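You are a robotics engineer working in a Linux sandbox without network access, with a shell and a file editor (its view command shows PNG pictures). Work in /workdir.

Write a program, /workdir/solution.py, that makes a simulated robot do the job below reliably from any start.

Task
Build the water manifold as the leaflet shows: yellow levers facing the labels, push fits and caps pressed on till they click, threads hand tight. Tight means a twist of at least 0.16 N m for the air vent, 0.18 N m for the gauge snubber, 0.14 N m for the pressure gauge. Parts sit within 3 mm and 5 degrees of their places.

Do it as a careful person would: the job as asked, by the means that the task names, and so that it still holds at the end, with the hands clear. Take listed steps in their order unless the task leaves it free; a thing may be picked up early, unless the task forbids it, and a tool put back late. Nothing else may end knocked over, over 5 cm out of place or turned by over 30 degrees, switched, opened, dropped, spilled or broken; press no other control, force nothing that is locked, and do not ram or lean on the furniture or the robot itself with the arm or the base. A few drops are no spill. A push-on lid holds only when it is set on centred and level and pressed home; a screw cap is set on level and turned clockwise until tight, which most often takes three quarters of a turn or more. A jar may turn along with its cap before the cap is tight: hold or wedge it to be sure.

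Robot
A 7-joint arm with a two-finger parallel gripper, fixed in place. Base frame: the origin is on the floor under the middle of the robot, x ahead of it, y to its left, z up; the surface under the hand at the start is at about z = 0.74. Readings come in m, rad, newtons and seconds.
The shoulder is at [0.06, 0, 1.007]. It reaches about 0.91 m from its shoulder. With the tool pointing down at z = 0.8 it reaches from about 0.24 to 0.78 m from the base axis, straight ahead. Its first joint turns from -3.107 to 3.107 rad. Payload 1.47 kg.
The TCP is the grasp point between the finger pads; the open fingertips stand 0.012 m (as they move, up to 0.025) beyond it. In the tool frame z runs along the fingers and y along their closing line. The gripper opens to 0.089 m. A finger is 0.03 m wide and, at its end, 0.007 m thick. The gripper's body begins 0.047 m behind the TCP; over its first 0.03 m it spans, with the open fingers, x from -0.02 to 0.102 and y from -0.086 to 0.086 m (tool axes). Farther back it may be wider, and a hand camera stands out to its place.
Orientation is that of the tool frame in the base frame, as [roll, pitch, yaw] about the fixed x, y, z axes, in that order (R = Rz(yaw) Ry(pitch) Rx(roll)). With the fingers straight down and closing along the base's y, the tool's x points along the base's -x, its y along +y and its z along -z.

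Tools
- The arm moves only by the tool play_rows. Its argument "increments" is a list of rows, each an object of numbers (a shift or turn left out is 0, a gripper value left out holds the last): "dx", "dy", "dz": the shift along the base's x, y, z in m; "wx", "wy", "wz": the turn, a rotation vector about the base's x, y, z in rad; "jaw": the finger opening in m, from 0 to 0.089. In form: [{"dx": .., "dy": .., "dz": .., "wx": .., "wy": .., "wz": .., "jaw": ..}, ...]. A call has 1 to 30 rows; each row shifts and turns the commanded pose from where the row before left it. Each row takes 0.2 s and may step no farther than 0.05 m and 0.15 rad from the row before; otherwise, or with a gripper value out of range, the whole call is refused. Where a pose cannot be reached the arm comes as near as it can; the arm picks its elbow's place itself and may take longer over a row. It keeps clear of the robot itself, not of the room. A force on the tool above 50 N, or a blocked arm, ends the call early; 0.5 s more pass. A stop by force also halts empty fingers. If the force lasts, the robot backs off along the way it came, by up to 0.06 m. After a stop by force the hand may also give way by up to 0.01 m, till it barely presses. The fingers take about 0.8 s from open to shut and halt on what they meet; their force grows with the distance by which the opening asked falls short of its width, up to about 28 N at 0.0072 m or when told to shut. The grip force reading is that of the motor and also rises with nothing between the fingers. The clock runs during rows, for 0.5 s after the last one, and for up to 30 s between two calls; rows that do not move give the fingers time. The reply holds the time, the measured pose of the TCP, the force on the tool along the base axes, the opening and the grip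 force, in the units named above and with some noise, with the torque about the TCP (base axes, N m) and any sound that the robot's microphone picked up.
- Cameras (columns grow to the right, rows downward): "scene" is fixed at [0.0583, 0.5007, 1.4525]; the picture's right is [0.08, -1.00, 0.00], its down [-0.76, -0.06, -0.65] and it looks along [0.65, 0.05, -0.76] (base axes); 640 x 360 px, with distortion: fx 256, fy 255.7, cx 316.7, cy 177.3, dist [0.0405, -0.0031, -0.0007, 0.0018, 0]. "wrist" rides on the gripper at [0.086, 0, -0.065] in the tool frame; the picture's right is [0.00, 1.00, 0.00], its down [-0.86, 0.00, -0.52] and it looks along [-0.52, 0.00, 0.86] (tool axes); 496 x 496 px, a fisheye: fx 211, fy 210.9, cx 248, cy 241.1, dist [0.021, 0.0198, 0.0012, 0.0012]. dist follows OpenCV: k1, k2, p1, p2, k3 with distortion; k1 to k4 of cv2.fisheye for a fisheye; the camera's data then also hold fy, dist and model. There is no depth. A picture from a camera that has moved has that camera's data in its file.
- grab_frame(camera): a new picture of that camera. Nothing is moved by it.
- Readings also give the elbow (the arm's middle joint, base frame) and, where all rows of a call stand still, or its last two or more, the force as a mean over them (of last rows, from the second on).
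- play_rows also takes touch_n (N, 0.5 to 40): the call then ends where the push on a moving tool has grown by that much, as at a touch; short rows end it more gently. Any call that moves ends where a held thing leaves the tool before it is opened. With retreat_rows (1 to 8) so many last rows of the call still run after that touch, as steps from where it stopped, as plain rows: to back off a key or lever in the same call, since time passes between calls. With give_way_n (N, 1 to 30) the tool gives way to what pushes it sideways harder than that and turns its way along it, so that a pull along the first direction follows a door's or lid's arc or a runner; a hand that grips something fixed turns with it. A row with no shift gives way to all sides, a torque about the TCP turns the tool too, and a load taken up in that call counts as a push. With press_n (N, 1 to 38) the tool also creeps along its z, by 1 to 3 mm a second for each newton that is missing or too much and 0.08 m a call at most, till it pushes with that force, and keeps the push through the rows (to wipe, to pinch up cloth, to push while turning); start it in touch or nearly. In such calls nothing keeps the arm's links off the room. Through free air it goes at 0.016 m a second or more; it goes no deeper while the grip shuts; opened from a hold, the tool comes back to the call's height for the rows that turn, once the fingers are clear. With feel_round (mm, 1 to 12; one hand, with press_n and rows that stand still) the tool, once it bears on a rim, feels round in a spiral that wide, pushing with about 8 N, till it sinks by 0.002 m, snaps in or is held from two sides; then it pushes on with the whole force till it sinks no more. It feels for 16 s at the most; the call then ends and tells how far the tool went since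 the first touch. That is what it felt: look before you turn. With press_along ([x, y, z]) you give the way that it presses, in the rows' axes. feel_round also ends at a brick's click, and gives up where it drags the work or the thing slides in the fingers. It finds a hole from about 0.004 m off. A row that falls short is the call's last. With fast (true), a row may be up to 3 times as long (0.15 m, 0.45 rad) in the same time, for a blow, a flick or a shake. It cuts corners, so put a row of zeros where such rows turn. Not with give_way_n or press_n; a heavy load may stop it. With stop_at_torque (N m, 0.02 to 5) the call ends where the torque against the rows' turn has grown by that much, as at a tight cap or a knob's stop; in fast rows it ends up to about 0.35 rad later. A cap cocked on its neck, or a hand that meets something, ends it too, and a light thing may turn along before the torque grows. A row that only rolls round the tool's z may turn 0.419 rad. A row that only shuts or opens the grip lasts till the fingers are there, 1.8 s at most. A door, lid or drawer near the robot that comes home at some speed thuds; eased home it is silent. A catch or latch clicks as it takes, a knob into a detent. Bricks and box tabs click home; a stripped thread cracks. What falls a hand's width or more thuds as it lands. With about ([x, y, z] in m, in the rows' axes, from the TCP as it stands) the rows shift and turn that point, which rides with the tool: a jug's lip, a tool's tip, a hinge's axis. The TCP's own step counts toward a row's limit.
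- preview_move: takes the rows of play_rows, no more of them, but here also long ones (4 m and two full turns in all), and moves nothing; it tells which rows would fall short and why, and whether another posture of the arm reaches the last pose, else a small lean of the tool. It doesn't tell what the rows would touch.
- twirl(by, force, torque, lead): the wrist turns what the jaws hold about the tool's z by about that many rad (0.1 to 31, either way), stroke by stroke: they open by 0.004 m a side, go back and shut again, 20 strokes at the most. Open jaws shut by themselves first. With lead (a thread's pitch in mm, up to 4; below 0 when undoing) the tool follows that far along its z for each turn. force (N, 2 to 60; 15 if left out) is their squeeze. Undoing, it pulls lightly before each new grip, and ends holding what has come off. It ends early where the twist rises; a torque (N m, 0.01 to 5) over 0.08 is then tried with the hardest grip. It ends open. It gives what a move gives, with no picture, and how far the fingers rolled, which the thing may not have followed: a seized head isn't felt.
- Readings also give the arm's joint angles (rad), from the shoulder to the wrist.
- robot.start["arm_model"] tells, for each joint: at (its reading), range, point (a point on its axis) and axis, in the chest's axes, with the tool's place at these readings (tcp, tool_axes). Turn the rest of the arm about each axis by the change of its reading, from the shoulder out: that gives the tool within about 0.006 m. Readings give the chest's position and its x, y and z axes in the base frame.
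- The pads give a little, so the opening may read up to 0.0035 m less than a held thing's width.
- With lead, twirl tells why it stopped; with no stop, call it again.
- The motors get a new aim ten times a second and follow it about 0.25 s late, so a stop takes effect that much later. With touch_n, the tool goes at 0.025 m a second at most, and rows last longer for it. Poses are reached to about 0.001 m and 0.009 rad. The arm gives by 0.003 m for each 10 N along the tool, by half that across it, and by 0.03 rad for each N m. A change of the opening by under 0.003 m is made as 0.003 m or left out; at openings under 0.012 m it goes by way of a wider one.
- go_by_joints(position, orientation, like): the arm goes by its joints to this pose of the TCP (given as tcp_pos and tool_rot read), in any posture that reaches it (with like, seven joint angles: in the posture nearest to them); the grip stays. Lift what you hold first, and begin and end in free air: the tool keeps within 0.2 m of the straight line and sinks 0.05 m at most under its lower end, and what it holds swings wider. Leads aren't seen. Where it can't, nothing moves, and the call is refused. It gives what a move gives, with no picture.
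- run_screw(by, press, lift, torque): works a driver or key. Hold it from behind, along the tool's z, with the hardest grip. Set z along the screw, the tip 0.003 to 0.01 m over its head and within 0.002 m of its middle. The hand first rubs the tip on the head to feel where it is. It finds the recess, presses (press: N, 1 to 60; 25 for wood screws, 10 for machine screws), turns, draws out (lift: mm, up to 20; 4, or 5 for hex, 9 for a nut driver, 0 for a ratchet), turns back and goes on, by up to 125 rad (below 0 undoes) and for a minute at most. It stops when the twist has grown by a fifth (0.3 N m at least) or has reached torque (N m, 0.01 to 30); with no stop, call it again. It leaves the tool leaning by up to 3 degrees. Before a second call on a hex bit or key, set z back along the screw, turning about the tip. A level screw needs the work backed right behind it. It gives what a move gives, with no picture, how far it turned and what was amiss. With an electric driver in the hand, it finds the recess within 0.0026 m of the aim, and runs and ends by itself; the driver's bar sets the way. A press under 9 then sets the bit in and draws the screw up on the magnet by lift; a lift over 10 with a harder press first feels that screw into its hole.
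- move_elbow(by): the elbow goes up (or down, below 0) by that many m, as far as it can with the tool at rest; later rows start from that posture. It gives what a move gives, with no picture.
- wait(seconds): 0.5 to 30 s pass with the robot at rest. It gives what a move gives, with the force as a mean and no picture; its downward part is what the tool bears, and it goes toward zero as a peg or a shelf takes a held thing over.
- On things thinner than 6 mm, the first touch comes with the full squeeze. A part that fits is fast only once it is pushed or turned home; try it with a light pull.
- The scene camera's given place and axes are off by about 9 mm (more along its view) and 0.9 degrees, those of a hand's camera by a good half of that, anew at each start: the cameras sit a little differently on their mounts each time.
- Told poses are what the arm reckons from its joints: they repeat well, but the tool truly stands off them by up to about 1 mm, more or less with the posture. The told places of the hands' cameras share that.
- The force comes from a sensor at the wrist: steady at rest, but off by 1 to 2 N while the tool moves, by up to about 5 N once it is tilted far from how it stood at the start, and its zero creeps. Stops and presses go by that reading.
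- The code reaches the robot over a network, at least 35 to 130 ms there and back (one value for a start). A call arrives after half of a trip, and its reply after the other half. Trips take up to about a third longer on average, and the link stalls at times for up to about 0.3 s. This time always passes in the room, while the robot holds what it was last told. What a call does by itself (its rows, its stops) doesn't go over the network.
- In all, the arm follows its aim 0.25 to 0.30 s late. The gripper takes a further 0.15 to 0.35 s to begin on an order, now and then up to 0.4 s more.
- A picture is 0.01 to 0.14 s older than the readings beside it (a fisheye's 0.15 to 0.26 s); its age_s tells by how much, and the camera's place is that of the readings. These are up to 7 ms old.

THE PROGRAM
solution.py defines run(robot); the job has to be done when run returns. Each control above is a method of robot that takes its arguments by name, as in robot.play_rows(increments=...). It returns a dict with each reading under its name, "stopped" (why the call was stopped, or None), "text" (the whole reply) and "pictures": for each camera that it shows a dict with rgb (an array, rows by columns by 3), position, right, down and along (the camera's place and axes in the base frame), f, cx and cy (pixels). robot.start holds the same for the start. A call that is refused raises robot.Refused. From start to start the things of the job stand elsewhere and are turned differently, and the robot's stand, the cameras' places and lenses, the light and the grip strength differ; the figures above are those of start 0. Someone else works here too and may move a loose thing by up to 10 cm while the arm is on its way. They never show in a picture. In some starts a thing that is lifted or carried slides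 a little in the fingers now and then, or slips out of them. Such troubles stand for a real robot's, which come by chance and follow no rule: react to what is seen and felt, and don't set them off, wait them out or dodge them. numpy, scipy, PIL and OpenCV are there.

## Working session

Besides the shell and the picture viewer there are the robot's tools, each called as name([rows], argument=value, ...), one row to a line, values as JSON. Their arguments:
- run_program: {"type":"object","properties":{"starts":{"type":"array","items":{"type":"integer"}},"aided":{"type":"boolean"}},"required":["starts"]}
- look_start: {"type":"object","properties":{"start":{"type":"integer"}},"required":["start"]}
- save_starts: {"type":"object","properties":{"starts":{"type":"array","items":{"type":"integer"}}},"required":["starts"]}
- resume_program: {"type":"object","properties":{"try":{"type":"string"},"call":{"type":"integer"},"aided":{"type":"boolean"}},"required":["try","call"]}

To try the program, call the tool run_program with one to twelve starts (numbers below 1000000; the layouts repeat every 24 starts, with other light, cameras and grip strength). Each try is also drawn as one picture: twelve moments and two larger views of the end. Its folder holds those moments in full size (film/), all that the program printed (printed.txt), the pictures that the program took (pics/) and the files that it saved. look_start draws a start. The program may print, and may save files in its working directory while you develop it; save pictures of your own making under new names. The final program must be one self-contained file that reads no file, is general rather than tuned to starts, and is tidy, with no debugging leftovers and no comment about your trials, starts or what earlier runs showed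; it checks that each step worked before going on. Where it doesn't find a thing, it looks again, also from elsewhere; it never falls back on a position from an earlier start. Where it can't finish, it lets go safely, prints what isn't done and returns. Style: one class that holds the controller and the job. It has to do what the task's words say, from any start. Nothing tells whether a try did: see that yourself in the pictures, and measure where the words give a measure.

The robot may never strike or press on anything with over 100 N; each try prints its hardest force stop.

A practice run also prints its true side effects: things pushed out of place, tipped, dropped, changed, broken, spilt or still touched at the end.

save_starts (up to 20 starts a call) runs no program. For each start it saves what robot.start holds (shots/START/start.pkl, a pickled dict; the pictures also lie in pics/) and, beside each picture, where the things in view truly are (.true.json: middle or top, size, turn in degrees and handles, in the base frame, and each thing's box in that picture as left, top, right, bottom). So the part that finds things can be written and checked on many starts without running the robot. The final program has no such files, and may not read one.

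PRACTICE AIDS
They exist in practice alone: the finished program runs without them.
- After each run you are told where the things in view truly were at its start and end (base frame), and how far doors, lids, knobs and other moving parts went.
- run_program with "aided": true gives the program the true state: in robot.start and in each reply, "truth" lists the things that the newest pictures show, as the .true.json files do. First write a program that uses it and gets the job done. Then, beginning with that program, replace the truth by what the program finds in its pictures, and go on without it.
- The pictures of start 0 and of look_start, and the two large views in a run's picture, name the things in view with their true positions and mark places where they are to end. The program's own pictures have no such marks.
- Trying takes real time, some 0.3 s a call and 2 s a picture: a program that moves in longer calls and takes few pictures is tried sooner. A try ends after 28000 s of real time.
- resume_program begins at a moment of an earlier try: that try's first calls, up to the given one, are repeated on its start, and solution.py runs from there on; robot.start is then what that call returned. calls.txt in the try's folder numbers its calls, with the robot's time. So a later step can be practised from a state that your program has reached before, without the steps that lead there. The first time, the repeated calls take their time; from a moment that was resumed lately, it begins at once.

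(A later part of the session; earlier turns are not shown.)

```bash
cd /workdir && cat src/f_see.py src/g_parts.py
```

```text
    # ---- Cameras ----

    def look(self):
        self.note(self.robot.wait(seconds=0.5))
        return self.make_view(self.robot.grab_frame(camera="wrist")["pictures"]["wrist"])

    def look_from(self, along, across, height, heading=0, lean=28):
        """Take a picture from about a place in the manifold's frame."""
        eye = self.on_bench([along, across, height])
        radius, azimuth = self.polar(eye)
        for share, other in itertools.product((0, 0.15, 0.3, 0.6, 1), (lean, 25, 38, 12, 0)):
            rot = hand(self.yaw + (90 + heading) * DEG, other * DEG)
            pos = eye + share * (0.55 - radius) * turn(azimuth)[:, 0] - rot @ CAMERA
            pos[2] = max(pos[2], self.clear_height(pos, rot, WIDE))
            if self.postures(pos[None], rot[None])[1][0]:
                break
        self.travel(pos, rot, WIDE)
        return self.look()

    def look_round(self, point):
        """Four close views of a point from different sides."""
        along, across, height = (point - self.origin) @ turn(self.yaw)
        return [self.look_from(along + x, across + y, height + 0.15, heading, lean) for x, y, heading, lean
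                in ((-0.11, -0.01, -25, 20), (0.0, 0.09, 0, 0), (0.11, -0.01, 25, 20), (0.0, -0.11, 0, 25))]

    def make_view(self, picture):
        rows, columns = np.indices(picture["rgb"].shape[:2])
        clear = np.ones(rows.shape, bool)
        if picture["model"] == "fisheye":
            aside = abs(columns - picture["cx"])
            clear = (np.hypot(aside, rows - picture["cy"]) < 232) & (rows < 365) & ((rows < 272) | (aside < 50))
        view = Record(lens=picture, eye=np.array(picture["position"]), mask=clear.astype(np.float32),
                      axes=np.array([picture["right"], picture["down"], picture["along"]]),
                      tones=tones(picture["rgb"]), edges=edge_tensor(picture["rgb"]))
        view.told = view.eye, view.axes
        if picture["model"] == "fisheye":
            view.eye, view.axes = self.remounted(view, self.mount)
        return view

    @staticmethod
    def remounted(view, mount):
        """A wrist view's eye and axes, given the error of the camera's mount."""
        eye, axes = view.told
        return eye + mount[:3] @ axes, rotation(mount[3:]) @ axes

    def bench_grid(self, step, height=0.0, area=BENCH):
        """A level grid of points over the bench, with its rows along the manifold."""
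        along, across = np.meshgrid(np.arange(*area[:2], step), np.arange(*area[2:], step))
        return self.on_bench(np.dstack([along, across, np.full_like(along, height)]))

    def on_bench(self, points):
        """From the manifold's frame to the base frame."""
        return self.origin + np.asarray(points) @ turn(self.yaw).T

    def match_views(self, views):
        """Spots of the bench seen in two views: both views' numbers and both pixels."""
        step, patch, slack = 1.1 * MM, 8, 12
        grid = self.bench_grid(step, 3 * MM)
        flats = []
        for view in views:
            pixels = project(view, grid)
            flat = sample(view.tones[..., 0], pixels)
            clear = (sample(view.mask, pixels) > 0.99) & (np.linalg.norm(grid - view.eye, axis=2) < 0.42)
            clear = cv2.erode(clear.astype(np.uint8), np.ones((2 * (patch + slack) + 1,) * 2), borderValue=0)
            flats.append((blur(flat, 0.7) - blur(flat, 5), clear))
        matches = []
        for (i, (first, clear_i)), (j, (second, clear_j)) in itertools.combinations(enumerate(flats), 2):
            corners = cv2.goodFeaturesToTrack(first, 150, 0.002, 9, mask=clear_i & clear_j, blockSize=7)
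            for x, y in [] if corners is None else corners[:, 0].astype(int):
                a, b = patch, patch + slack
                offset = peak_offset(cv2.matchTemplate(second[y - b:y + b + 1, x - b:x + b + 1],
                                                       first[y - a:y + a + 1, x - a:x + a + 1], cv2.TM_CCOEFF_NORMED))
                if offset is not None:
                    twin = grid[y, x] + turn(self.yaw)[:, :2] @ offset * step
                    matches.append([i, j, *project(views[i], grid[y, x]), *project(views[j], twin)])
        return np.array(matches).reshape(-1, 6)

    def calibrate(self, views):
        """Find how the wrist camera truly sits: rays to the same spot have to meet, most of them on the bench."""
        def misfit(mount, softness, weight):
            eyes, axes = map(np.array, zip(*(self.remounted(view, mount) for view in views)))
            a, b = np.einsum("ni,nij->nj", rays[0], axes[first]), np.einsum("ni,nij->nj", rays[1], axes[second])
            normal, base = np.cross(a, b), eyes[second] - eyes[first]
            size = np.linalg.norm(normal, axis=1)
            s, t = ((np.cross(base, ray) * normal).sum(1) / size**2 for ray in (b, a))
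            apart, height = (base * normal).sum(1) / size, eyes[first, 2] + a[:, 2] * s - self.origin[2]
            miss = np.r_[apart, weight * height * size] / np.tile(np.hypot(s, t), 2) * views[0].lens["f"] / softness
            return np.r_[np.sign(miss) * np.sqrt(np.log1p(miss**2)), mount / np.repeat([0.005, 0.01], 3)]

        for weight in (0.0, 0.5):
            matches = self.match_views(views)
            if len(matches) < 100:
                raise Trouble("the views of the bench don't match")
            first, second = matches[:, :2].T.astype(int)
            rays = [fisheye_rays(views[0].lens, matches[:, k:k + 2]) for k in (2, 4)]
            for softness in (1.5, 0.5):
                self.mount = least_squares(misfit, self.mount, args=(softness, weight), x_scale=MM, max_nfev=12).x
            for view in views:
                view.eye, view.axes = self.remounted(view, self.mount)

    # ---- Finding the manifold ----

    def spot_manifold(self, view):
        """Roughly place the manifold by its copper pipe and its red and blue clamps."""
        step = 5 * MM
        x, y = np.meshgrid(*[np.arange(-1.0, 1.0, step)] * 2)
        grid = np.dstack([x + self.shoulder[0], y + self.shoulder[1], np.full_like(x, self.origin[2] + 0.042)])
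        pixels = project(view, grid)
        colour = sample(view.tones[..., 1:] - np.median(view.tones[view.mask > 0], 0)[1:], pixels)
        in_reach = (abs(np.hypot(x, y) - 0.62) < 0.27) & (sample(view.mask, pixels) > 0.99)
        in_reach &= unit(grid - view.eye) @ view.axes[2] > 0.45
        offsets = np.dstack(np.meshgrid(*[np.arange(-37, 38) * step] * 2))
        best = (0.0, None, None)
        for yaw in np.arange(0, 360, 5) * DEG:
            facing = in_reach & (abs(wrap(yaw + np.pi / 2 - np.arctan2(y, x))) < 70 * DEG)
            if not facing.any():
                continue
            along, across = np.moveaxis(offsets @ turn(yaw)[:2, :2], -1, 0)
            pattern = np.zeros((*along.shape, 2), np.float32)
            pattern[(abs(across) < 0.014) & (abs(along) < 0.17)] = 0.35, -0.25
            for middle, tint in CLAMPS:
                pattern[(abs(along - middle) < 0.007) & (abs(across) < 0.017)] = tint
            window = ((abs(across) < 0.035) & (abs(along) < 0.175)).astype(np.float32)
            pattern = blur(pattern, 0.8)
            pattern = (pattern - pattern[window > 0].mean(0)) * window[..., None]
            match = sum(cv2.filter2D(colour[..., k], -1, pattern[..., k]) for k in (0, 1))
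            spread = (cv2.filter2D((colour**2).sum(2), -1, window)
                      - (cv2.filter2D(colour, -1, window) ** 2).sum(2) / window.sum())
            score = facing * match / np.linalg.norm(pattern) / np.sqrt(spread + 0.002 * window.sum())
            if score.max() > best[0]:
                best = score.max(), grid.reshape(-1, 3)[score.argmax(), :2], yaw
        return best

    def fit_manifold(self, views):
        """Place the manifold exactly by the outlines of its stubs and ports."""
        def moves(points):
            axes = turn(self.yaw)
            return span * axes[:, 0], span * axes[:, 1], span * np.cross(UP, points - self.origin) / COLD_PORT

        for span in (8 * MM, 3 * MM, 1 * MM):
            sights = []
            for along, drums in [(u, STUB) for u in STUBS] + [(u, PORT) for u in (HOT_PORT, COLD_PORT)]:
                foot = self.on_bench([along, 0, 0])
                for view in sorted(views, key=lambda v: np.linalg.norm(v.eye - foot))[:6]:
                    points, tangents = drum_outline(drums, view.eye - foot)
                    sights.append((view, points + foot, tangents))
            shares, strength = fit_outline(sights, moves, 2)
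            along, across, twist = span * shares
            self.origin, self.yaw = self.on_bench([along, across, 0]), self.yaw + twist / COLD_PORT
        return strength

    def find_manifold(self):
        """Find the manifold from above, first where the scene camera suggests, and return that view."""
        guesses = [self.spot_manifold(self.make_view(self.robot.start["pictures"]["scene"]))[1:]]
        guesses += [(self.shoulder[:2] + 0.6 * turn(azimuth)[:2, 0], azimuth - np.pi / 2)
                    for azimuth in np.array([45, 0, 90, -45, -90]) * DEG]
        for place, yaw in guesses:
            if place is not None:
                self.origin[:2], self.yaw = place, yaw
                view = self.look_from(0, -0.08, 0.42, 0)
                score, place, yaw = self.spot_manifold(view)
                if score > 0.58:
                    self.origin[:2], self.yaw = place, yaw
                    return view
        raise Trouble("the manifold isn't to be seen")

    def manifold_posts(self):
        posts = [(x, 0, 14.5 * MM, 52 * MM) for x in np.linspace(-0.175, 0.175, 36)]
        posts += [(x, y, 7 * MM, 55 * MM) for x, _ in CLAMPS for y in MM * np.array([-11, 0, 11, 18])]
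        posts += [(x, y, 8 * MM, 12 * MM) for x in np.linspace(-0.193, 0.193, 33) for y in (-0.031, 0.031)]
        posts += [(x, y, 8 * MM, 12 * MM) for x in (-0.193, 0.193) for y in (-0.016, 0, 0.016)]
        posts += [(x, 0, *STUB[1, ::2]) for x in STUBS] + [(x, 0, *PORT[1, ::2]) for x in (HOT_PORT, COLD_PORT)]
        posts = np.array(posts)
        x, y, top = self.on_bench(posts[:, [0, 1, 3]]).T
        return np.c_[x, y, posts[:, 2], top]

    def rack_posts(self):
        """The rack, by the row of risers that stand in it."""
        feet = np.array([part.pos[:2] for part in self.loose if KINDS[part.name].foot and self.stands(part)])
        if len(feet) < 2:
            return np.zeros((0, 4))
        middle = feet.mean(0)
        way = np.linalg.svd(feet - middle)[2][0]
        ends = (feet - middle) @ way
        return np.array([[*(middle + way * x + way[::-1] * [y, -y]), 9 * MM, self.origin[2] + RACK_TOP]
                         for x in np.linspace(ends.min() - 0.018, ends.max() + 0.018, 22) for y in (-0.012, 0.012)])

    # ---- Finding the parts ----

    @staticmethod
    def glance(view, grid):
        """The pixels of a grid of points in a view, and which of them it sees from well above."""
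        pixels = project(view, grid)
        return pixels, (sample(view.mask, pixels) > 0.99) & (unit(view.eye - grid)[..., 2] > 0.6)

    def tints_at(self, views, grid):
        """The tints that most of the views show at a grid of points."""
        pixels, valid = zip(*(self.glance(view, grid) for view in views))
        return median_where(np.array([sample(v.tones, p) for v, p in zip(views, pixels)]), np.array(valid)) - self.wood

    def slants_at(self, views, grid):
        """The mean direction of the edges that the views show at a level grid, as a doubled angle's vector."""
        total, count = 0.0, 0.5
        for view in views:
            pixels, valid = self.glance(view, grid)
            xx, xy, yy = np.moveaxis(edge_tensor(sample(view.lens["rgb"], pixels)), -1, 0)
            total, count = total + np.array([xx - yy, xy]) * valid / (xx + yy + 0.001), count + valid
        return (total / count).astype(np.float32)

    def map_bench(self, views):
        """Find the wood's tint, the bench's extent and what covers it."""
        self.wood = 0.0
        self.wood = np.median(self.tints_at(views, self.bench_grid(0.01, area=(-0.3, 0.3, -0.28, 0.06))), (0, 1))
        tints = blur(self.tints_at(views, self.bench_grid(CELL, 5 * MM)), 0.7)
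        bare = ((abs(tints[..., 1]) < 0.1) & (abs(tints[..., 2] + 0.05) < 0.15)).astype(np.uint8)
        bare = cv2.morphologyEx(bare, cv2.MORPH_OPEN, np.ones((5, 5)))
        _, labels, stats, _ = cv2.connectedComponentsWithStats(bare)
        bare = (labels == 1 + stats[1:, cv2.CC_STAT_AREA].argmax()).astype(np.uint8)
        top = cv2.fillConvexPoly(np.zeros_like(bare), cv2.convexHull(cv2.findNonZero(bare)), 1)
        self.chart = Record(grey=tints[..., 2] > 0.1, inland=CELL * cv2.distanceTransform(top, cv2.DIST_L2, 5),
                            covered=CELL * cv2.distanceTransform(1 - bare, cv2.DIST_L2, 5),
                            views=views, tints=self.tints_at(views, self.bench_grid(CELL / 2, LEVEL)))

    def map_clutter(self):
        """Make posts of the leaflet and the other things on the bench that aren't part of the job."""
        grid = self.bench_grid(CELL)
        known = self.known_posts()
        apart = (np.linalg.norm(grid[..., None, :2] - known[:, :2], axis=-1) - known[:, 2]).min(-1) > 16 * MM
        clutter = (self.chart.grey & apart & (self.chart.inland > 10 * MM)).astype(np.uint8)
        clutter = cv2.morphologyEx(clutter, cv2.MORPH_CLOSE, np.ones((7, 7)))
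        _, labels, stats, _ = cv2.connectedComponentsWithStats(clutter)
        clutter = (clutter > 0) & (stats[labels, cv2.CC_STAT_AREA] > (0.03 / CELL) ** 2)
        behind = (grid - self.origin) @ turn(self.yaw)[:, 1] > 0.04
        tops = np.clip(np.cumsum(clutter & behind, 0) * CELL / np.tan(LEAFLET_LEAN) + 0.02, 0.045, 0.28)
        posts = np.dstack([grid[..., :2], np.full_like(tops, 2.5 * CELL), grid[..., 2] + tops])
        self.clutter = posts[::3, ::3][clutter[::3, ::3]]

    def likely_places(self, name, layers):
        """Where on the bench a kind's rim and tints show best, the likeliest first."""
        kind = KINDS[name]
        x, y = np.meshgrid(*[np.arange(-18, 19) * CELL / 2] * 2)
        radius = np.hypot(x, y) + 1e-9
        ring = np.exp(-((radius - kind.rim[0]) / (CELL / 2)) ** 2)
        score = np.maximum(0.02, sum(cv2.filter2D(slant, -1, ring / ring.sum() * weight / radius**2) for slant, weight
                                     in zip(layers(self.slants_at, kind.foot + kind.rim[1]), (x * x - y * y, 2 * x * y))))
        for inner, outer, height, tint in kind.tints:
            zone = (radius >= inner) & (radius <= outer)
            match = resemblance(layers(self.tints_at, kind.foot + height), tint)
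            score *= abs(cv2.filter2D(match, -1, zone / zone.sum())) ** (1 / len(kind.tints))
        peaks = (score == cv2.dilate(score, np.ones((11, 11)))) & (cv2.resize(self.chart.covered, score.shape[::-1]) < 0.033)
        return self.bench_grid(CELL / 2, kind.foot)[peaks][np.argsort(-score[peaks])]

    def likeness(self, part, views):
        """How well the tints at a part's place agree with its kind, from 0 to 1."""
        matches = []
        for inner, outer, height, tint in KINDS[part.name].tints:
            points = np.array([circle(radius, height, along, 16)[0] for radius in np.linspace(inner, outer, 3)
                               for along in (BAR_HOLES if part.name == "label bar" else [0.0])])
            points = part.pos + points @ part.rot.T
            matches.append(max(resemblance(self.tints_at([view], points), tint).mean() for view in views))
        return np.prod(matches) ** (1 / len(matches))

    def label_likeness(self, bar, view):
        """How well the bar's front shows two red labels and then three blue ones, from 0 to 1."""
        points = bar.pos + (LABEL + BAR_HOLES[:, None, None] * [1, 0, 0]) @ bar.rot.T
        tints = sample(view.tones, project(view, points)) - self.wood
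        return np.median([np.quantile(resemblance(label, tint), 0.85)
                          for label, tint in zip(tints, (RED, RED, BLUE, BLUE, BLUE))])

    @staticmethod
    def nearest(views, part, count=5):
        """The views that show a part best."""
        views = [view for view in views if sample(view.mask, project(view, part.pos)[None, None])[0, 0] > 0.99]
        return sorted(views, key=lambda view: np.linalg.norm(view.eye - part.pos))[:count]

    @staticmethod
    def adjust(part, views, shifts=(), turns=(), lever=False):
        """Lay a part's outline on the edges in the views, and return how strong they are there.

        shifts holds vectors as long as the part may move either way, turns holds rotation vectors.
        """
        pivot = middle_of(part)
        amounts, strength = fit_outline(
            [part_outline(part, view, lever) for view in views],
            lambda points: [*shifts, *(np.cross(axis, points - pivot) for axis in turns)])
        twist = rotation(amounts[len(shifts):] @ np.reshape(turns, (-1, 3)))
        part.pos = pivot + twist @ (part.pos - pivot) + amounts[:len(shifts)] @ np.reshape(shifts, (-1, 3))
        part.rot = twist @ part.rot
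        return strength

    def face(self, part, views):
        """Turn a valve to where its yellow lever shows, and the bar to where its holes and labels show."""
        yaws, axis = np.arange(0, 360, 3) * DEG, part.rot[:, 2]
        base = part.rot if part.name == "valve" else np.eye(3)

        def tints(points):
            return self.tints_at(views, part.pos + np.array([MM * np.array(points) @ (base @ turn(yaw)).T for yaw in yaws]))

        if part.name == "valve":
            lever = tints([(x, -20.5, z) for x in (-4, -2, 0, 2, 4) for z in (44, 50, 56)])
            yellowest = yaws[resemblance(lever, YELLOW).mean(1).argmax()]
            trials = [Record(name=part.name, pos=part.pos, rot=base @ turn(yellowest + k * 12 * DEG)) for k in range(-3, 4)]
            part.rot = max(trials, key=lambda trial: self.adjust(trial, views, turns=[7 * DEG * axis], lever=True)).rot
            self.adjust(part, views, turns=[3 * DEG * axis], lever=True)
        elif part.name == "label bar":
            holes = resemblance(tints([(x, y, 14) for x in BAR_HOLES / MM for y in (-4, 0, 4)]), HOLE)
            white = resemblance(tints([(x, y, 14) for x in (-75, -25, 25, 75) for y in (-8, 0, 8)]), WHITE)
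            part.rot = turn(yaws[(holes.mean(1) * white.mean(1)).argmax()])
            self.adjust(part, views, turns=[3 * DEG * UP])
            yaws = heading_of(part.rot) + np.array([0, np.pi])
            labels = tints([(x, y, 14) for x in (-100, -50, 50, 100) for y in (-15, -14, -13, 13, 14, 15)])
            redness = labels[..., 1] - labels[..., 2]
            part.rot = turn(yaws[(redness[:, :12].sum(1) - redness[:, 12:].sum(1)).argmax()])

    def locate(self, part, views, span):
        """Place a standing part exactly, within span of where it is thought to be; return how sure that is."""
        views = self.nearest(views, part)
        if not views:
            return 0.0
        turns = [span / 0.1 * UP] * (part.name == "label bar")
        strength = self.adjust(part, views, span * np.eye(3)[:2], turns)
        return strength * self.likeness(part, views)

    def layers_of(self, views):
        """A function that gives a measure of the views on the fine grid at any height."""
        return functools.cache(lambda measure, height: measure(views, self.bench_grid(CELL / 2, height)))

    def find_parts(self, views, layers):
        """Those of the missing parts that stand upright in the views."""
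        candidates = []
        for name in filter(self.missing, KINDS):
            for pos in self.likely_places(name, layers)[:7 if name == "label bar" else KINDS[name].count + 3]:
                part = Record(name=name, pos=pos, rot=np.eye(3))
                if name == "label bar":
                    self.face(part, views)
                part.sureness = self.locate(part, views, 3 * MM)
                candidates.append(part)
        parts = []
        for part in sorted(candidates, key=lambda candidate: -candidate.sureness):
            if (part.sureness > SURE and sum(other.name == part.name for other in parts) < self.missing(part.name)
                    and (abs((part.pos - self.origin) @ turn(self.yaw))[:2] > PLATE).any()
                    and all(gap_between(posts_of(part), posts_of(other)) > -4 * MM for other in parts + self.loose)):
                parts.append(part)
                if part.name == "valve":
                    self.face(part, self.nearest(views, part))
        return parts
```

```bash
cd /workdir && cat src/g_stray.py src/h_plan.py src/h_stray.py
```

```text
    # ---- Finding parts that have fallen ----

    def known_posts(self):
        return np.vstack([self.fixtures, *map(posts_of, self.loose + self.fitted)])

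    def changed_cells(self, layers):
        """The cells of the fine grid that look different from the first survey, by row and column."""
        change = np.linalg.norm((layers(self.tints_at, LEVEL) - self.chart.tints) / TINT_SPREAD, axis=2)
        changed = cv2.dilate((blur(np.minimum(change, 2), 2) > 0.8).astype(np.uint8), np.ones((7, 7)))
        return 2 * np.argwhere(changed[::2, ::2])

    def likely_poses(self, name, layers):
        """Where and how a round part may lie, by its outline and its skin as seen from above; a few of each sort."""
        def gathered(layer, points):
            x, y, z = np.round(points / [CELL / 2, CELL / 2, LEVEL]).astype(int).T
            return np.array([layer(level * LEVEL).take(flat + offset, 0, mode="clip")
                             for level, offset in zip(z, y * grid.shape[1] + x)])

        @functools.cache
        def tint_layer(tint, height):
            return resemblance(layers(self.tints_at, height), tint).ravel()

        @functools.cache
        def slant_layer(height):
            return blur(np.dstack(layers(self.slants_at, height)), 0.8).reshape(-1, 2)

        grid, cells, above = self.bench_grid(CELL / 2), self.changed_cells(layers), Record(eye=UP)
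        flat, places = cells @ [grid.shape[1], 1], grid[tuple(cells.T)]
        posts = self.known_posts()
        inside = np.linalg.norm(places[:, None, :2] - posts[:, :2], axis=2) < posts[:, 2] - 2 * MM
        floor = (inside * (posts[:, 3] - self.origin[2])).max(1)
        yaws = np.arange(0, 2 * np.pi, min(0.25, 7 * MM / KINDS[name].height))
        parts = []
        for sort in REST_POSES:
            poses = [resting(name, lift * MM * UP, turn(yaw) @ rotation([0, tilt * DEG, 0]))
                     for tilt, lift in sort for yaw in (yaws if tilt % 180 else [0.0])]
            scores = []
            for part in poses:
                points, tangents = (values[::4] for values in part_outline(part, above)[1:])
                x, y, _ = tangents.T
                edges = np.einsum("pck,kp->c", gathered(slant_layer, points), np.float32([y * y - x * x, -2 * x * y]))
                bands = [gathered(functools.partial(tint_layer, tint), skin[::1 + len(skin) // 12]).mean(0)
                         for skin, tint in skin_seen(part, above.eye) if len(skin)]
                scores.append(np.maximum(edges / len(points), 0.02) * np.exp(np.log(bands).mean(0))
                              * (floor < middle_of(part)[2]))
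            choice, best = np.argmax(scores, 0), np.max(scores, 0)
            for _ in range(4 if len(best) else 0):
                peak = best.argmax()
                part = poses[choice[peak]]
                parts.append(Record(name=name, pos=places[peak] + turn(self.yaw) @ part.pos, rot=turn(self.yaw) @ part.rot))
                best[np.linalg.norm(places - places[peak], axis=1) < 15 * MM] = 0
        return parts

    def skin_likeness(self, part, views):
        """How well the tints on a round part agree with its skin, from 0 to 1."""
        logs, weights = [-9.0], [1e-6]
        for band in zip(*(skin_seen(part, view.eye) for view in views)):
            matches = [resemblance(self.tints_in(view, points), tint) for view, (points, tint) in zip(views, band)]
            if len(matches := np.concatenate(matches)):
                logs.append(np.log(matches.mean()))
                weights.append(min(len(matches), 12 * len(views)))
        return np.exp(np.average(logs, weights=weights))

    def tints_in(self, view, points):
        """The tints of those of some points that a view shows."""
        if not len(points):
            return np.zeros((0, 3))
        pixels = project(view, points[None])
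        return sample(view.tones, pixels)[sample(view.mask, pixels) > 0.99] - self.wood

    def wrong_way_round(self, cap, views):
        """Whether a cap's dark bore shows at the end that is taken for its top, or not at its foot."""
        kind, votes = KINDS[cap.name], 0.0
        for view, (height, side) in itertools.product(views, ((0.0, -1), (kind.height, 1))):
            facing = side * cap.rot[:, 2] @ unit(view.eye - cap.pos)
            rim, bore = (self.tints_in(view, cap.pos + circle(share * kind.rim[0], height)[0] @ cap.rot.T)[:, 0]
                         for share in (0.8, 0.3))
            if facing > 0.3 and len(rim) and len(bore):
                votes += side * facing * np.clip(np.median(rim) - np.median(bore) - 0.2, -0.2, 0.4)
        return votes > 0

    def rate(self, part, views, strength):
        """Put a cap the right way round, and note how sure a pose is; lying parts show weaker edges."""
        if "cap" in part.name and self.wrong_way_round(part, views):
            part = flipped(part)
        part.sureness = strength * self.skin_likeness(part, views) * (1 + 0.6 * np.hypot(*part.rot[:2, 2]) ** 2)
        return part

    def settle_pose(self, guess, views):
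        """The pose near a guess that best fits the views: at rest on the bench, unless another is clearly better."""
        part, axis, kind = Record(**vars(guess)), guess.rot[:, 2], KINDS[guess.name]
        side = unit(np.cross(UP, axis) + 1e-6 * part.rot[:, 0])
        shifts, angle = 4 * MM * np.array([side, np.cross(side, UP), UP]), min(0.25, 7 * MM / kind.height)
        part = self.rate(part, views, self.adjust(part, views, shifts[:2], [angle * UP] * int(abs(axis[2]) < 0.999)))
        free = Record(**vars(part))
        for share in (1.0, 0.5):
            self.adjust(free, views, share * shifts[1:], [share * 12 * DEG * side])
            strength = self.adjust(free, views, share * shifts[:2], [share * angle * np.cross(axis, side)])
        free.pos[2] += max(0.0, self.origin[2] - lowest(free))
        free = self.rate(free, views, 0.8 * strength)
        at_rest = lowest(part) < self.origin[2] + kind.foot * axis[2] + MM and abs(axis[2]) * np.hypot(*axis[:2]) < 0.01
        return part if at_rest and part.sureness > free.sureness else free

    def in_the_clear(self, part):
        """Whether a part's axis keeps out of all that is known to be on the bench."""
        axis = part.pos + np.linspace(0.1, 0.9, 12)[:, None] * KINDS[part.name].height * part.rot[:, 2]
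        if KINDS[part.name].foot and self.stands(part):
            return all(np.linalg.norm(part.pos - other.pos) > 0.015 for other in self.loose)
        return lift_needed(axis, self.known_posts(), -MM) < 0

    def foreign(self, part):
        """Whether the first survey showed the same where a part seems to be, though all of its kind stood elsewhere."""
        if (sum(other.name == part.name for other in self.chart.parts) < KINDS[part.name].count
                or any(gap_between(posts_of(part), posts_of(other)) < 0 for other in self.chart.parts)):
            return False
        before = self.settle_pose(part, self.nearest(self.chart.views, part))
        return before.sureness > 0.6 * part.sureness

    def stands(self, part):
        """Whether a part stands upright on the bench or in its rack."""
        return part.rot[2, 2] > 0.999 and abs(part.pos[2] - self.origin[2] - KINDS[part.name].foot) < MM

    def missing(self, name):
        return len(self.open_seats(name)) - sum(part.name == name for part in self.loose)

    def find_strays(self, views, guesses, layers):
        """Look for the missing round parts in any pose, and make sure of each from close by."""
        guesses = guesses + [guess for name in SKINS if self.missing(name) for guess in self.likely_poses(name, layers)]
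        guesses = [self.settle_pose(guess, self.nearest(views, guess)) for guess in guesses]
        guesses, misses = sorted(guesses, key=lambda guess: -guess.sureness), 0
        while misses < 4:
            guesses = [guess for guess in guesses
                       if self.missing(guess.name) and guess.sureness > SURE / 2 and self.in_the_clear(guess)]
            if not guesses:
                break
            best, middle = guesses[0], middle_of(guesses[0])
            near = np.array([np.linalg.norm(middle_of(guess) - middle) < 0.02 for guess in guesses])
            rivals, guesses = (list(itertools.compress(guesses, chosen)) for chosen in (near, ~near))
            if self.foreign(best):
                continue
            close = self.look_round(middle) + self.nearest(views, best, 3)
            part = max((self.settle_pose(rival, close) for rival in [flipped(best), *rivals[:6]]),
                       key=lambda rival: rival.sureness)
            if part.sureness > SURE:
                self.face(part, close)
                self.loose.append(part)
            else:
                misses += 1

    # ---- Planning ----

    def seated(self, seat, rise=0.0):
        """A part as it stands when it is home, or some way above that."""
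        return Record(name=seat.name, pos=self.on_bench([seat.along, 0, seat.home + rise]), rot=turn(self.yaw))

    def has_room(self, pos, rot, gap, posts):
        """Whether the empty hand reaches a pose and can come down to it between some posts."""
        return (self.postures(pos + [[0, 0, 0], [0, 0, 0.03]], np.array([rot, rot]))[1].all()
                and clearance((pos + hand_points(0.0, gap) @ rot.T)[None], posts)[0] > TIGHT * MM)

    def room(self, part, posts, grip, headings):
        """For each heading, the millimetres of room round the hand that holds a part; below zero if out of reach."""
        width, rots = grip.width, hand(headings, grip.lean)
        tcp = tcp_at(part, grip, rots)
        kind, reach = KINDS[part.name], np.linalg.norm(posts[:, :2] - part.pos[:2], axis=1) + posts[:, 2]
        posts = posts[(reach > kind.width / 2 + MM) | (posts[:, 3] > part.pos[2] + kind.height + 0.03)]
        if part.name == "valve" and not grip.flat:
            posts = np.vstack([posts, posts_of(part)[-3:]])
        room = np.full(len(headings), -1.0)
        free = np.flatnonzero((abs(np.sin(headings - heading_of(part.rot))) < 0.01) | (not grip.flat))
        room[free] = clearance(tcp[free, None] + hand_points(width, width + SLACK) @ rots[free].transpose(0, 2, 1), posts)
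        free = np.flatnonzero(room > 0)
        if len(free):
            room[free[~self.in_reach(tcp[free], rots[free])]] = -1
        return room / MM

    def within_grasp(self, part, posts, room=TIGHT):
        return any(self.room(part, posts, grip, heading_of(part.rot) + HEADINGS).max() >= room
                   for grip in KINDS[part.name].grips)

    def plan(self, part, goal, posts, sweep=False):
        """The cheapest way to take a part to a goal, or None; with sweep there must be room to screw it on."""
        headings, goal_headings, best = heading_of(part.rot) + HEADINGS, heading_of(goal.rot) + HEADINGS, None
        askew, goal_askew = (abs(wrap(angles - self.polar(thing.pos)[1]))
                             for angles, thing in ((headings, part), (goal_headings, goal)))
        for grip in KINDS[part.name].grips:
            if best and best.cost < grip.cost + 1:
                break
            if grip.flat and goal.pos[2] > self.origin[2] + 0.02:
                continue
            pick_cost = room_cost(self.room(part, posts, grip, headings)) + 0.5 * askew + grip.cost
            if np.isinf(pick_cost.min()):
                continue
            goal_room = self.room(goal, posts, grip, goal_headings)
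            for strides, stride_cost in ((16, 0.0), (12, 1.0), (8, 3.0), (5, 6.0)) if sweep else ((0, 0.0),):
                goal_cost = room_cost(np.min([np.roll(goal_room, k) for k in range(strides + 1)], 0))
                costs = pick_cost[:, None] + goal_cost + np.roll(goal_askew, strides // 2) + stride_cost
                if part.name in ("valve", "label bar"):
                    costs[~np.eye(len(HEADINGS), dtype=bool)] = np.inf
                i, j = np.unravel_index(costs.argmin(), costs.shape)
                if costs[i, j] < (best.cost if best else np.inf):
                    best = make_way(part, grip, headings[i], pos=goal.pos, cost=costs[i, j], stroke=strides * HEADINGS[1],
                                    rot=turn(goal_headings[j] - headings[i]) @ part.rot)
        return best

    def plan_fit(self, part, seat, posts):
        if seat.name != "label bar":
            return self.plan(part, self.seated(seat), posts, sweep=seat.twist > 0)
        goal, grip, ways = self.seated(seat), KINDS[seat.name].grips[0], []
        sides, rolls = np.array([0, np.pi]), np.arange(0, 11) * DEG
        for side, room in zip(sides, self.room(part, posts, grip, heading_of(part.rot) + sides)):
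            rots = rotation(np.outer(rolls, goal.rot[:, 0])) @ hand(self.yaw + side, grip.lean)
            high, low = (rolls[self.postures(tcp_at(goal, grip, rots) + rise * UP, rots)[1]]
                         for rise in (seat.entry - seat.home + 0.012, 0.01))
            if room >= TIGHT and len(high) and len(low):
                high, low = (rotation(angles[0] * goal.rot[:, 0]) @ goal.rot for angles in (high, low))
                ways.append(make_way(part, grip, heading_of(part.rot) + side, pos=goal.pos, rot=high, low_rot=low,
                                     cost=np.arccos(high[2, 2]) / DEG + 20 / room))
        return min(ways, key=lambda way: way.cost, default=None)

    def free_spots(self, part):
        """Places on the bench with much room round them and in easy reach, the best first."""
        grid = self.bench_grid(CELL)[::4, ::4][self.chart.inland[::4, ::4] > 0.035]
        posts = self.obstacles(part)
        length = np.linspace(-0.11, 0.11, 9) if part.name == "label bar" else [0.0]
        gaps = np.min([np.linalg.norm(grid[:, None, :2] + along * turn(self.yaw)[:2, 0] - posts[:, :2], axis=2)
                       for along in length], 0) - posts[:, 2] - KINDS[part.name].width / 2
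        room = (gaps - 0.4 * np.maximum(posts[:, 3] - self.origin[2] - 0.04, 0)).min(1)
        along, across, _ = ((grid - self.origin) @ turn(self.yaw)).T
        score = (np.minimum(room, 0.04) - 0.2 * np.maximum(abs(self.polar(grid)[0] - 0.52) - 0.08, 0)
                 - 0.3 * np.maximum(across + 0.13, 0) - 0.02 * np.linalg.norm(grid - part.pos, axis=1))
        score[(gaps.min(1) < 0.008) | (abs(along) + max(length) > 0.3)] = -1
        score[np.linalg.norm(grid - part.pos, axis=1) < 0.02] = -1
        spots = []
        while len(spots) < 8 and score.max() > -1:
            spots.append(grid[score.argmax()])
            score[np.linalg.norm(grid - spots[-1], axis=1) < 0.03] = -1
        return spots

    def plan_aside(self, part):
        """A way to move a part to a free spot from which it can be fitted later, or None."""
        posts, seat = self.obstacles(part), self.open_seats(part.name)[0]
        if self.within_grasp(part, posts):
            for pos, yaw in itertools.product(self.free_spots(part), (0, 60, -60) if part.name == "valve" else (0,)):
                spot = Record(name=part.name, pos=pos, rot=turn(self.yaw + yaw * DEG))
                way = self.plan(part, spot, posts)
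                if way and self.plan_fit(spot, seat, self.obstacles_at(seat, part)):
                    return way
        return None

    def plan_down(self):
        """A free spot on which to stand the part in the hand."""
        part, grip, posts = self.held.part, self.held.grip, self.obstacles()
        for pos, yaw in itertools.product(self.free_spots(part), np.array([0, 60, -60, 120, -120, 180]) * DEG):
            spot = Record(name=part.name, pos=pos, rot=turn(self.yaw + yaw))
            if self.room(spot, posts, grip, hand_heading(spot.rot @ self.held.twist.T)[None])[0] > TIGHT:
                return spot
        raise Trouble(f"there is no room to put the {part.name} down")

    def open_seats(self, name):
        return [seat for seat in SEATS[len(self.fitted):] if seat.name == name]

    def obstacles_at(self, seat, part):
        """The posts that will stand when it is a seat's turn, leaving out the part meant for it."""
        coming = SEATS[len(self.fitted):SEATS.index(seat)]
        used = [other for other in self.loose if any(other.name == earlier.name for earlier in coming)]
        return np.vstack([self.obstacles(part, *used), *(posts_of(self.seated(earlier)) for earlier in coming)])

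    def plan_clearing(self, part):
        """A way to move a neighbour aside so that the hand gets at a part, or None."""
        def frees(group):
            posts = self.obstacles(part, *group)
            return self.within_grasp(part, posts) if self.stands(part) else self.pinches(part, 90, posts, (0, *ROLLS))

        near = [other for other in self.loose if other is not part and not KINDS[other.name].foot and self.stands(other)
                and gap_between(posts_of(other), posts_of(part)) < 0.09]
        for count in (1, 2, 3) if frees(near) and not frees([]) else ():
            for group in filter(frees, itertools.combinations(near, count)):
                for other in group:
                    if way := self.plan_aside(other):
                        return way
        return None

    def moves(self, seat):
        """Yield what may be done next, or None where there is no way to do it; the most pressing first."""
        standing = [part for part in self.loose if self.stands(part)]
        for part in self.loose:
            if not self.stands(part) and (part.name == seat.name or not KINDS[part.name].foot):
                yield self.plan_rescue(part) or self.plan_clearing(part)
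        for part in standing:
            if not self.within_grasp(part, self.obstacles_at(self.open_seats(part.name)[-1], part), TIGHT + 1):
                yield part.name == seat.name and self.plan_fit(part, seat, self.obstacles(part)) or self.plan_aside(part)
        parts = [part for part in standing if part.name == seat.name]
        ways = [self.plan_fit(part, seat, self.obstacles(part)) for part in parts]
        yield min(filter(None, ways), key=lambda way: way.cost, default=None)
        yield from map(self.plan_aside, parts)
        yield from map(self.plan_clearing, parts)
        yield from (self.plan_rescue(part) for part in parts if part.name in SKINS)

    def next_move(self, seat):
        """The way to fit a part on the seat, or else to move one first."""
        if way := next(filter(None, self.moves(seat)), None):
            return way
        raise Trouble(f"there is no {seat.name} within grasp")

    # ---- Planning for parts that have fallen ----

    def pinches(self, part, tilt, posts, rolls=(0,)):
        """Ways to pinch a round part however it lies, so that it can be set down at a tilt; the cheapest first."""
        kind, axis, ways = KINDS[part.name], part.rot[:, 2], []
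        low, high = max(kind.drums, key=lambda drum: drum[0] * (drum[2] - drum[1]))[1:] - kind.height / 2
        shakiness = 0.2 if tilt > 45 else kind.height / kind.drums[0, 0] / 2
        spare = 26 * MM if kind.foot and not tilt else 2 * MM
        bearings = HEADINGS[::2] if abs(axis[2]) > 0.98 else np.arctan2(axis[1], axis[0]) + HEADINGS[::12]
        for heading, lean, roll in itertools.product(bearings, PINCH_LEANS, rolls):
            tool = rotation(roll * DEG * turn(heading)[:, 0]) @ hand(heading, lean)
            twist = tool.T @ part.rot
            shape = (part_points(part.name) - kind.height / 2 * UP) @ twist.T
            width, aside = round(np.ptp(shape[:, 1]), 3), (shape[:, 1].max() + shape[:, 1].min()) / 2
            slant, endwise = np.arctan2(twist[0, 2], -twist[2, 2]), abs(twist[1, 2]) > 0.97
            end_lean = lean if endwise else min(wrap(slant + tilt * np.array([-DEG, DEG])), key=lambda a: abs(a - 0.2))
            if width > 0.07 or abs(twist[1, 2]) > 0.21 and not (endwise and tilt == 90) or not -0.7 < end_lean < 1.2:
                continue
            stations = np.zeros(1) if endwise else np.arange(low + MM, high, MM)
            x, _, z = np.moveaxis(PINCH_PLACES[:, None] + stations[:, None] * twist[:, 2], -1, 0)
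            margin = 6 * MM if endwise else 2 * MM
            covered = (abs(x) < 15 * MM - margin) & (z < fingertip(width) - margin) & (z > -10 * MM)
            overlap = covered.sum(1) * (15 if endwise else 1) + 1e-6
            fingers, up = hand_points(width, width + SLACK), hand(0.0, end_lean)[2]
            drop = np.maximum(spare + (shape @ up).min() + PINCH_PLACES @ up - (fingers @ up).min(), 0)
            costs = (40 / overlap + shakiness * drop / MM + abs(covered @ stations) / overlap / 0.02 + abs(roll) / 8
                     + sum(max(angle - 0.8, -0.45 - angle, 0) for angle in (lean, end_lean)) / 0.15
                     + 3 * (part.name == "valve") * abs(2 * twist[1, 1] * twist[1, 0]))
            places = middle_of(part) - (PINCH_PLACES - [0, aside, 0]) @ tool.T
            costs[(places[:, 2] + (fingers @ tool[2]).min() < self.origin[2] + 2 * MM)
                  | (PINCH_PLACES[:, 2] + shape[:, 2].min() < -0.04)] = np.inf
            best = np.argsort(costs)[:24 if len(bearings) > 4 else 80]
            best = best[costs[best] < MOST_COST]
            if len(best):
                costs = costs[best] + room_cost(clearance(places[best, None] + fingers @ tool.T, posts) / MM)
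                grip = Record(width=width, least=width if endwise else min(width, kind.width), pinch=True,
                              centre=kind.height / 2 * UP + aside * twist[1])
                tcp = places[best[costs.argmin()]]
                ways.append(Record(part=part, grip=grip, tcp=tcp, tool=tool, offset=(part.pos - tcp) @ tool, twist=twist,
                                   end_lean=end_lean, cost=costs.min() + 0.5 * abs(wrap(heading - self.polar(tcp)[1]))))
        ways = sorted((way for way in ways if way.cost < MOST_COST), key=lambda way: way.cost)
        reached = ways and self.in_reach(np.array([way.tcp for way in ways]), np.array([way.tool for way in ways]), BENT)
        return list(itertools.compress(ways, reached))

    def endings(self, way, lean, spots, posts):
        """The way, ended by setting its part down at one of some spots with the hand at a lean; the cheapest first."""
        kind, width, headings = KINDS[way.part.name], way.grip.width, self.yaw + HEADINGS[::2]
        tools, fingers = hand(headings, lean), hand_points(width, width + SLACK)
        shape, ways = way.offset + part_points(way.part.name) @ way.twist.T, []
        for rank, spot in enumerate(spots):
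            tcps = spot - tools @ (way.offset + way.twist[:, 2] * kind.height / 2)
            tcps[:, 2] = spot[2] + max(-(shape @ tools[0, 2]).min(), 2 * MM - (fingers @ tools[0, 2]).min())
            room = clearance(tcps[:, None] + fingers @ tools.transpose(0, 2, 1), posts)
            if spot[2] < self.origin[2] + MM:
                room = np.minimum(room, clearance(tcps[:, None] + shape @ tools.transpose(0, 2, 1), posts) - 6 * MM)
            costs = room_cost(room / MM) + 0.5 * abs(wrap(headings - self.polar(spot)[1])) + 0.3 * rank
            for k in np.flatnonzero(np.isfinite(costs) & self.in_reach(tcps, tools, BENT)):
                ways.append(Record(**vars(way) | {"pos": tcps[k] + tools[k] @ way.offset, "rot": tools[k] @ way.twist,
                                                  "cost": way.cost + costs[k]}))
        return sorted(ways, key=lambda way: way.cost)

    def plan_turn(self, part, tilt, spots, posts):
        """Ways to take a round part to a spot and leave it there at a tilt; the cheapest first."""
        ways = []
        for way in (self.pinches(part, tilt, posts) or self.pinches(part, tilt, posts, ROLLS))[:8]:
            if not ways or way.cost < ways[0].cost:
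                ways = sorted(ways + self.endings(way, way.end_lean, spots, posts), key=lambda way: way.cost)
        return ways

    def plan_rescue(self, part):
        """A way to stand a part on a free spot, or a riser on its seat; else to lay it where that can be done."""
        spots = goals = self.free_spots(part)
        posts, direct = self.obstacles(part), True
        if KINDS[part.name].foot:
            goals = [self.seated(self.open_seats(part.name)[0]).pos]
            direct = abs(part.rot[2, 2]) < 0.03 and lowest(part) < self.origin[2] + 2 * MM
        tilt = CAP_TILT * ("cap" in part.name and part.rot[2, 2] < 0.9)
        ways = self.plan_turn(part, tilt, goals, posts)[:1] if direct else []
        if ways and ways[0].cost < MOST_COST / 2:
            return ways[0]
        for way in self.plan_turn(part, 90, spots, posts)[:40:2]:
            lying = Record(name=part.name, pos=way.pos, rot=way.rot)
            lying = resting(part.name, np.r_[middle_of(lying)[:2], self.origin[2]], lying.rot)
            for following in self.plan_turn(lying, tilt, goals[:3], posts)[:1]:
                if not ways or following.cost + 5 < ways[0].cost:
                    return way
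        return next(iter(ways or part.rot[2, 2] < -0.9 and self.plan_turn(part, 180, spots, posts) or []), None)
```

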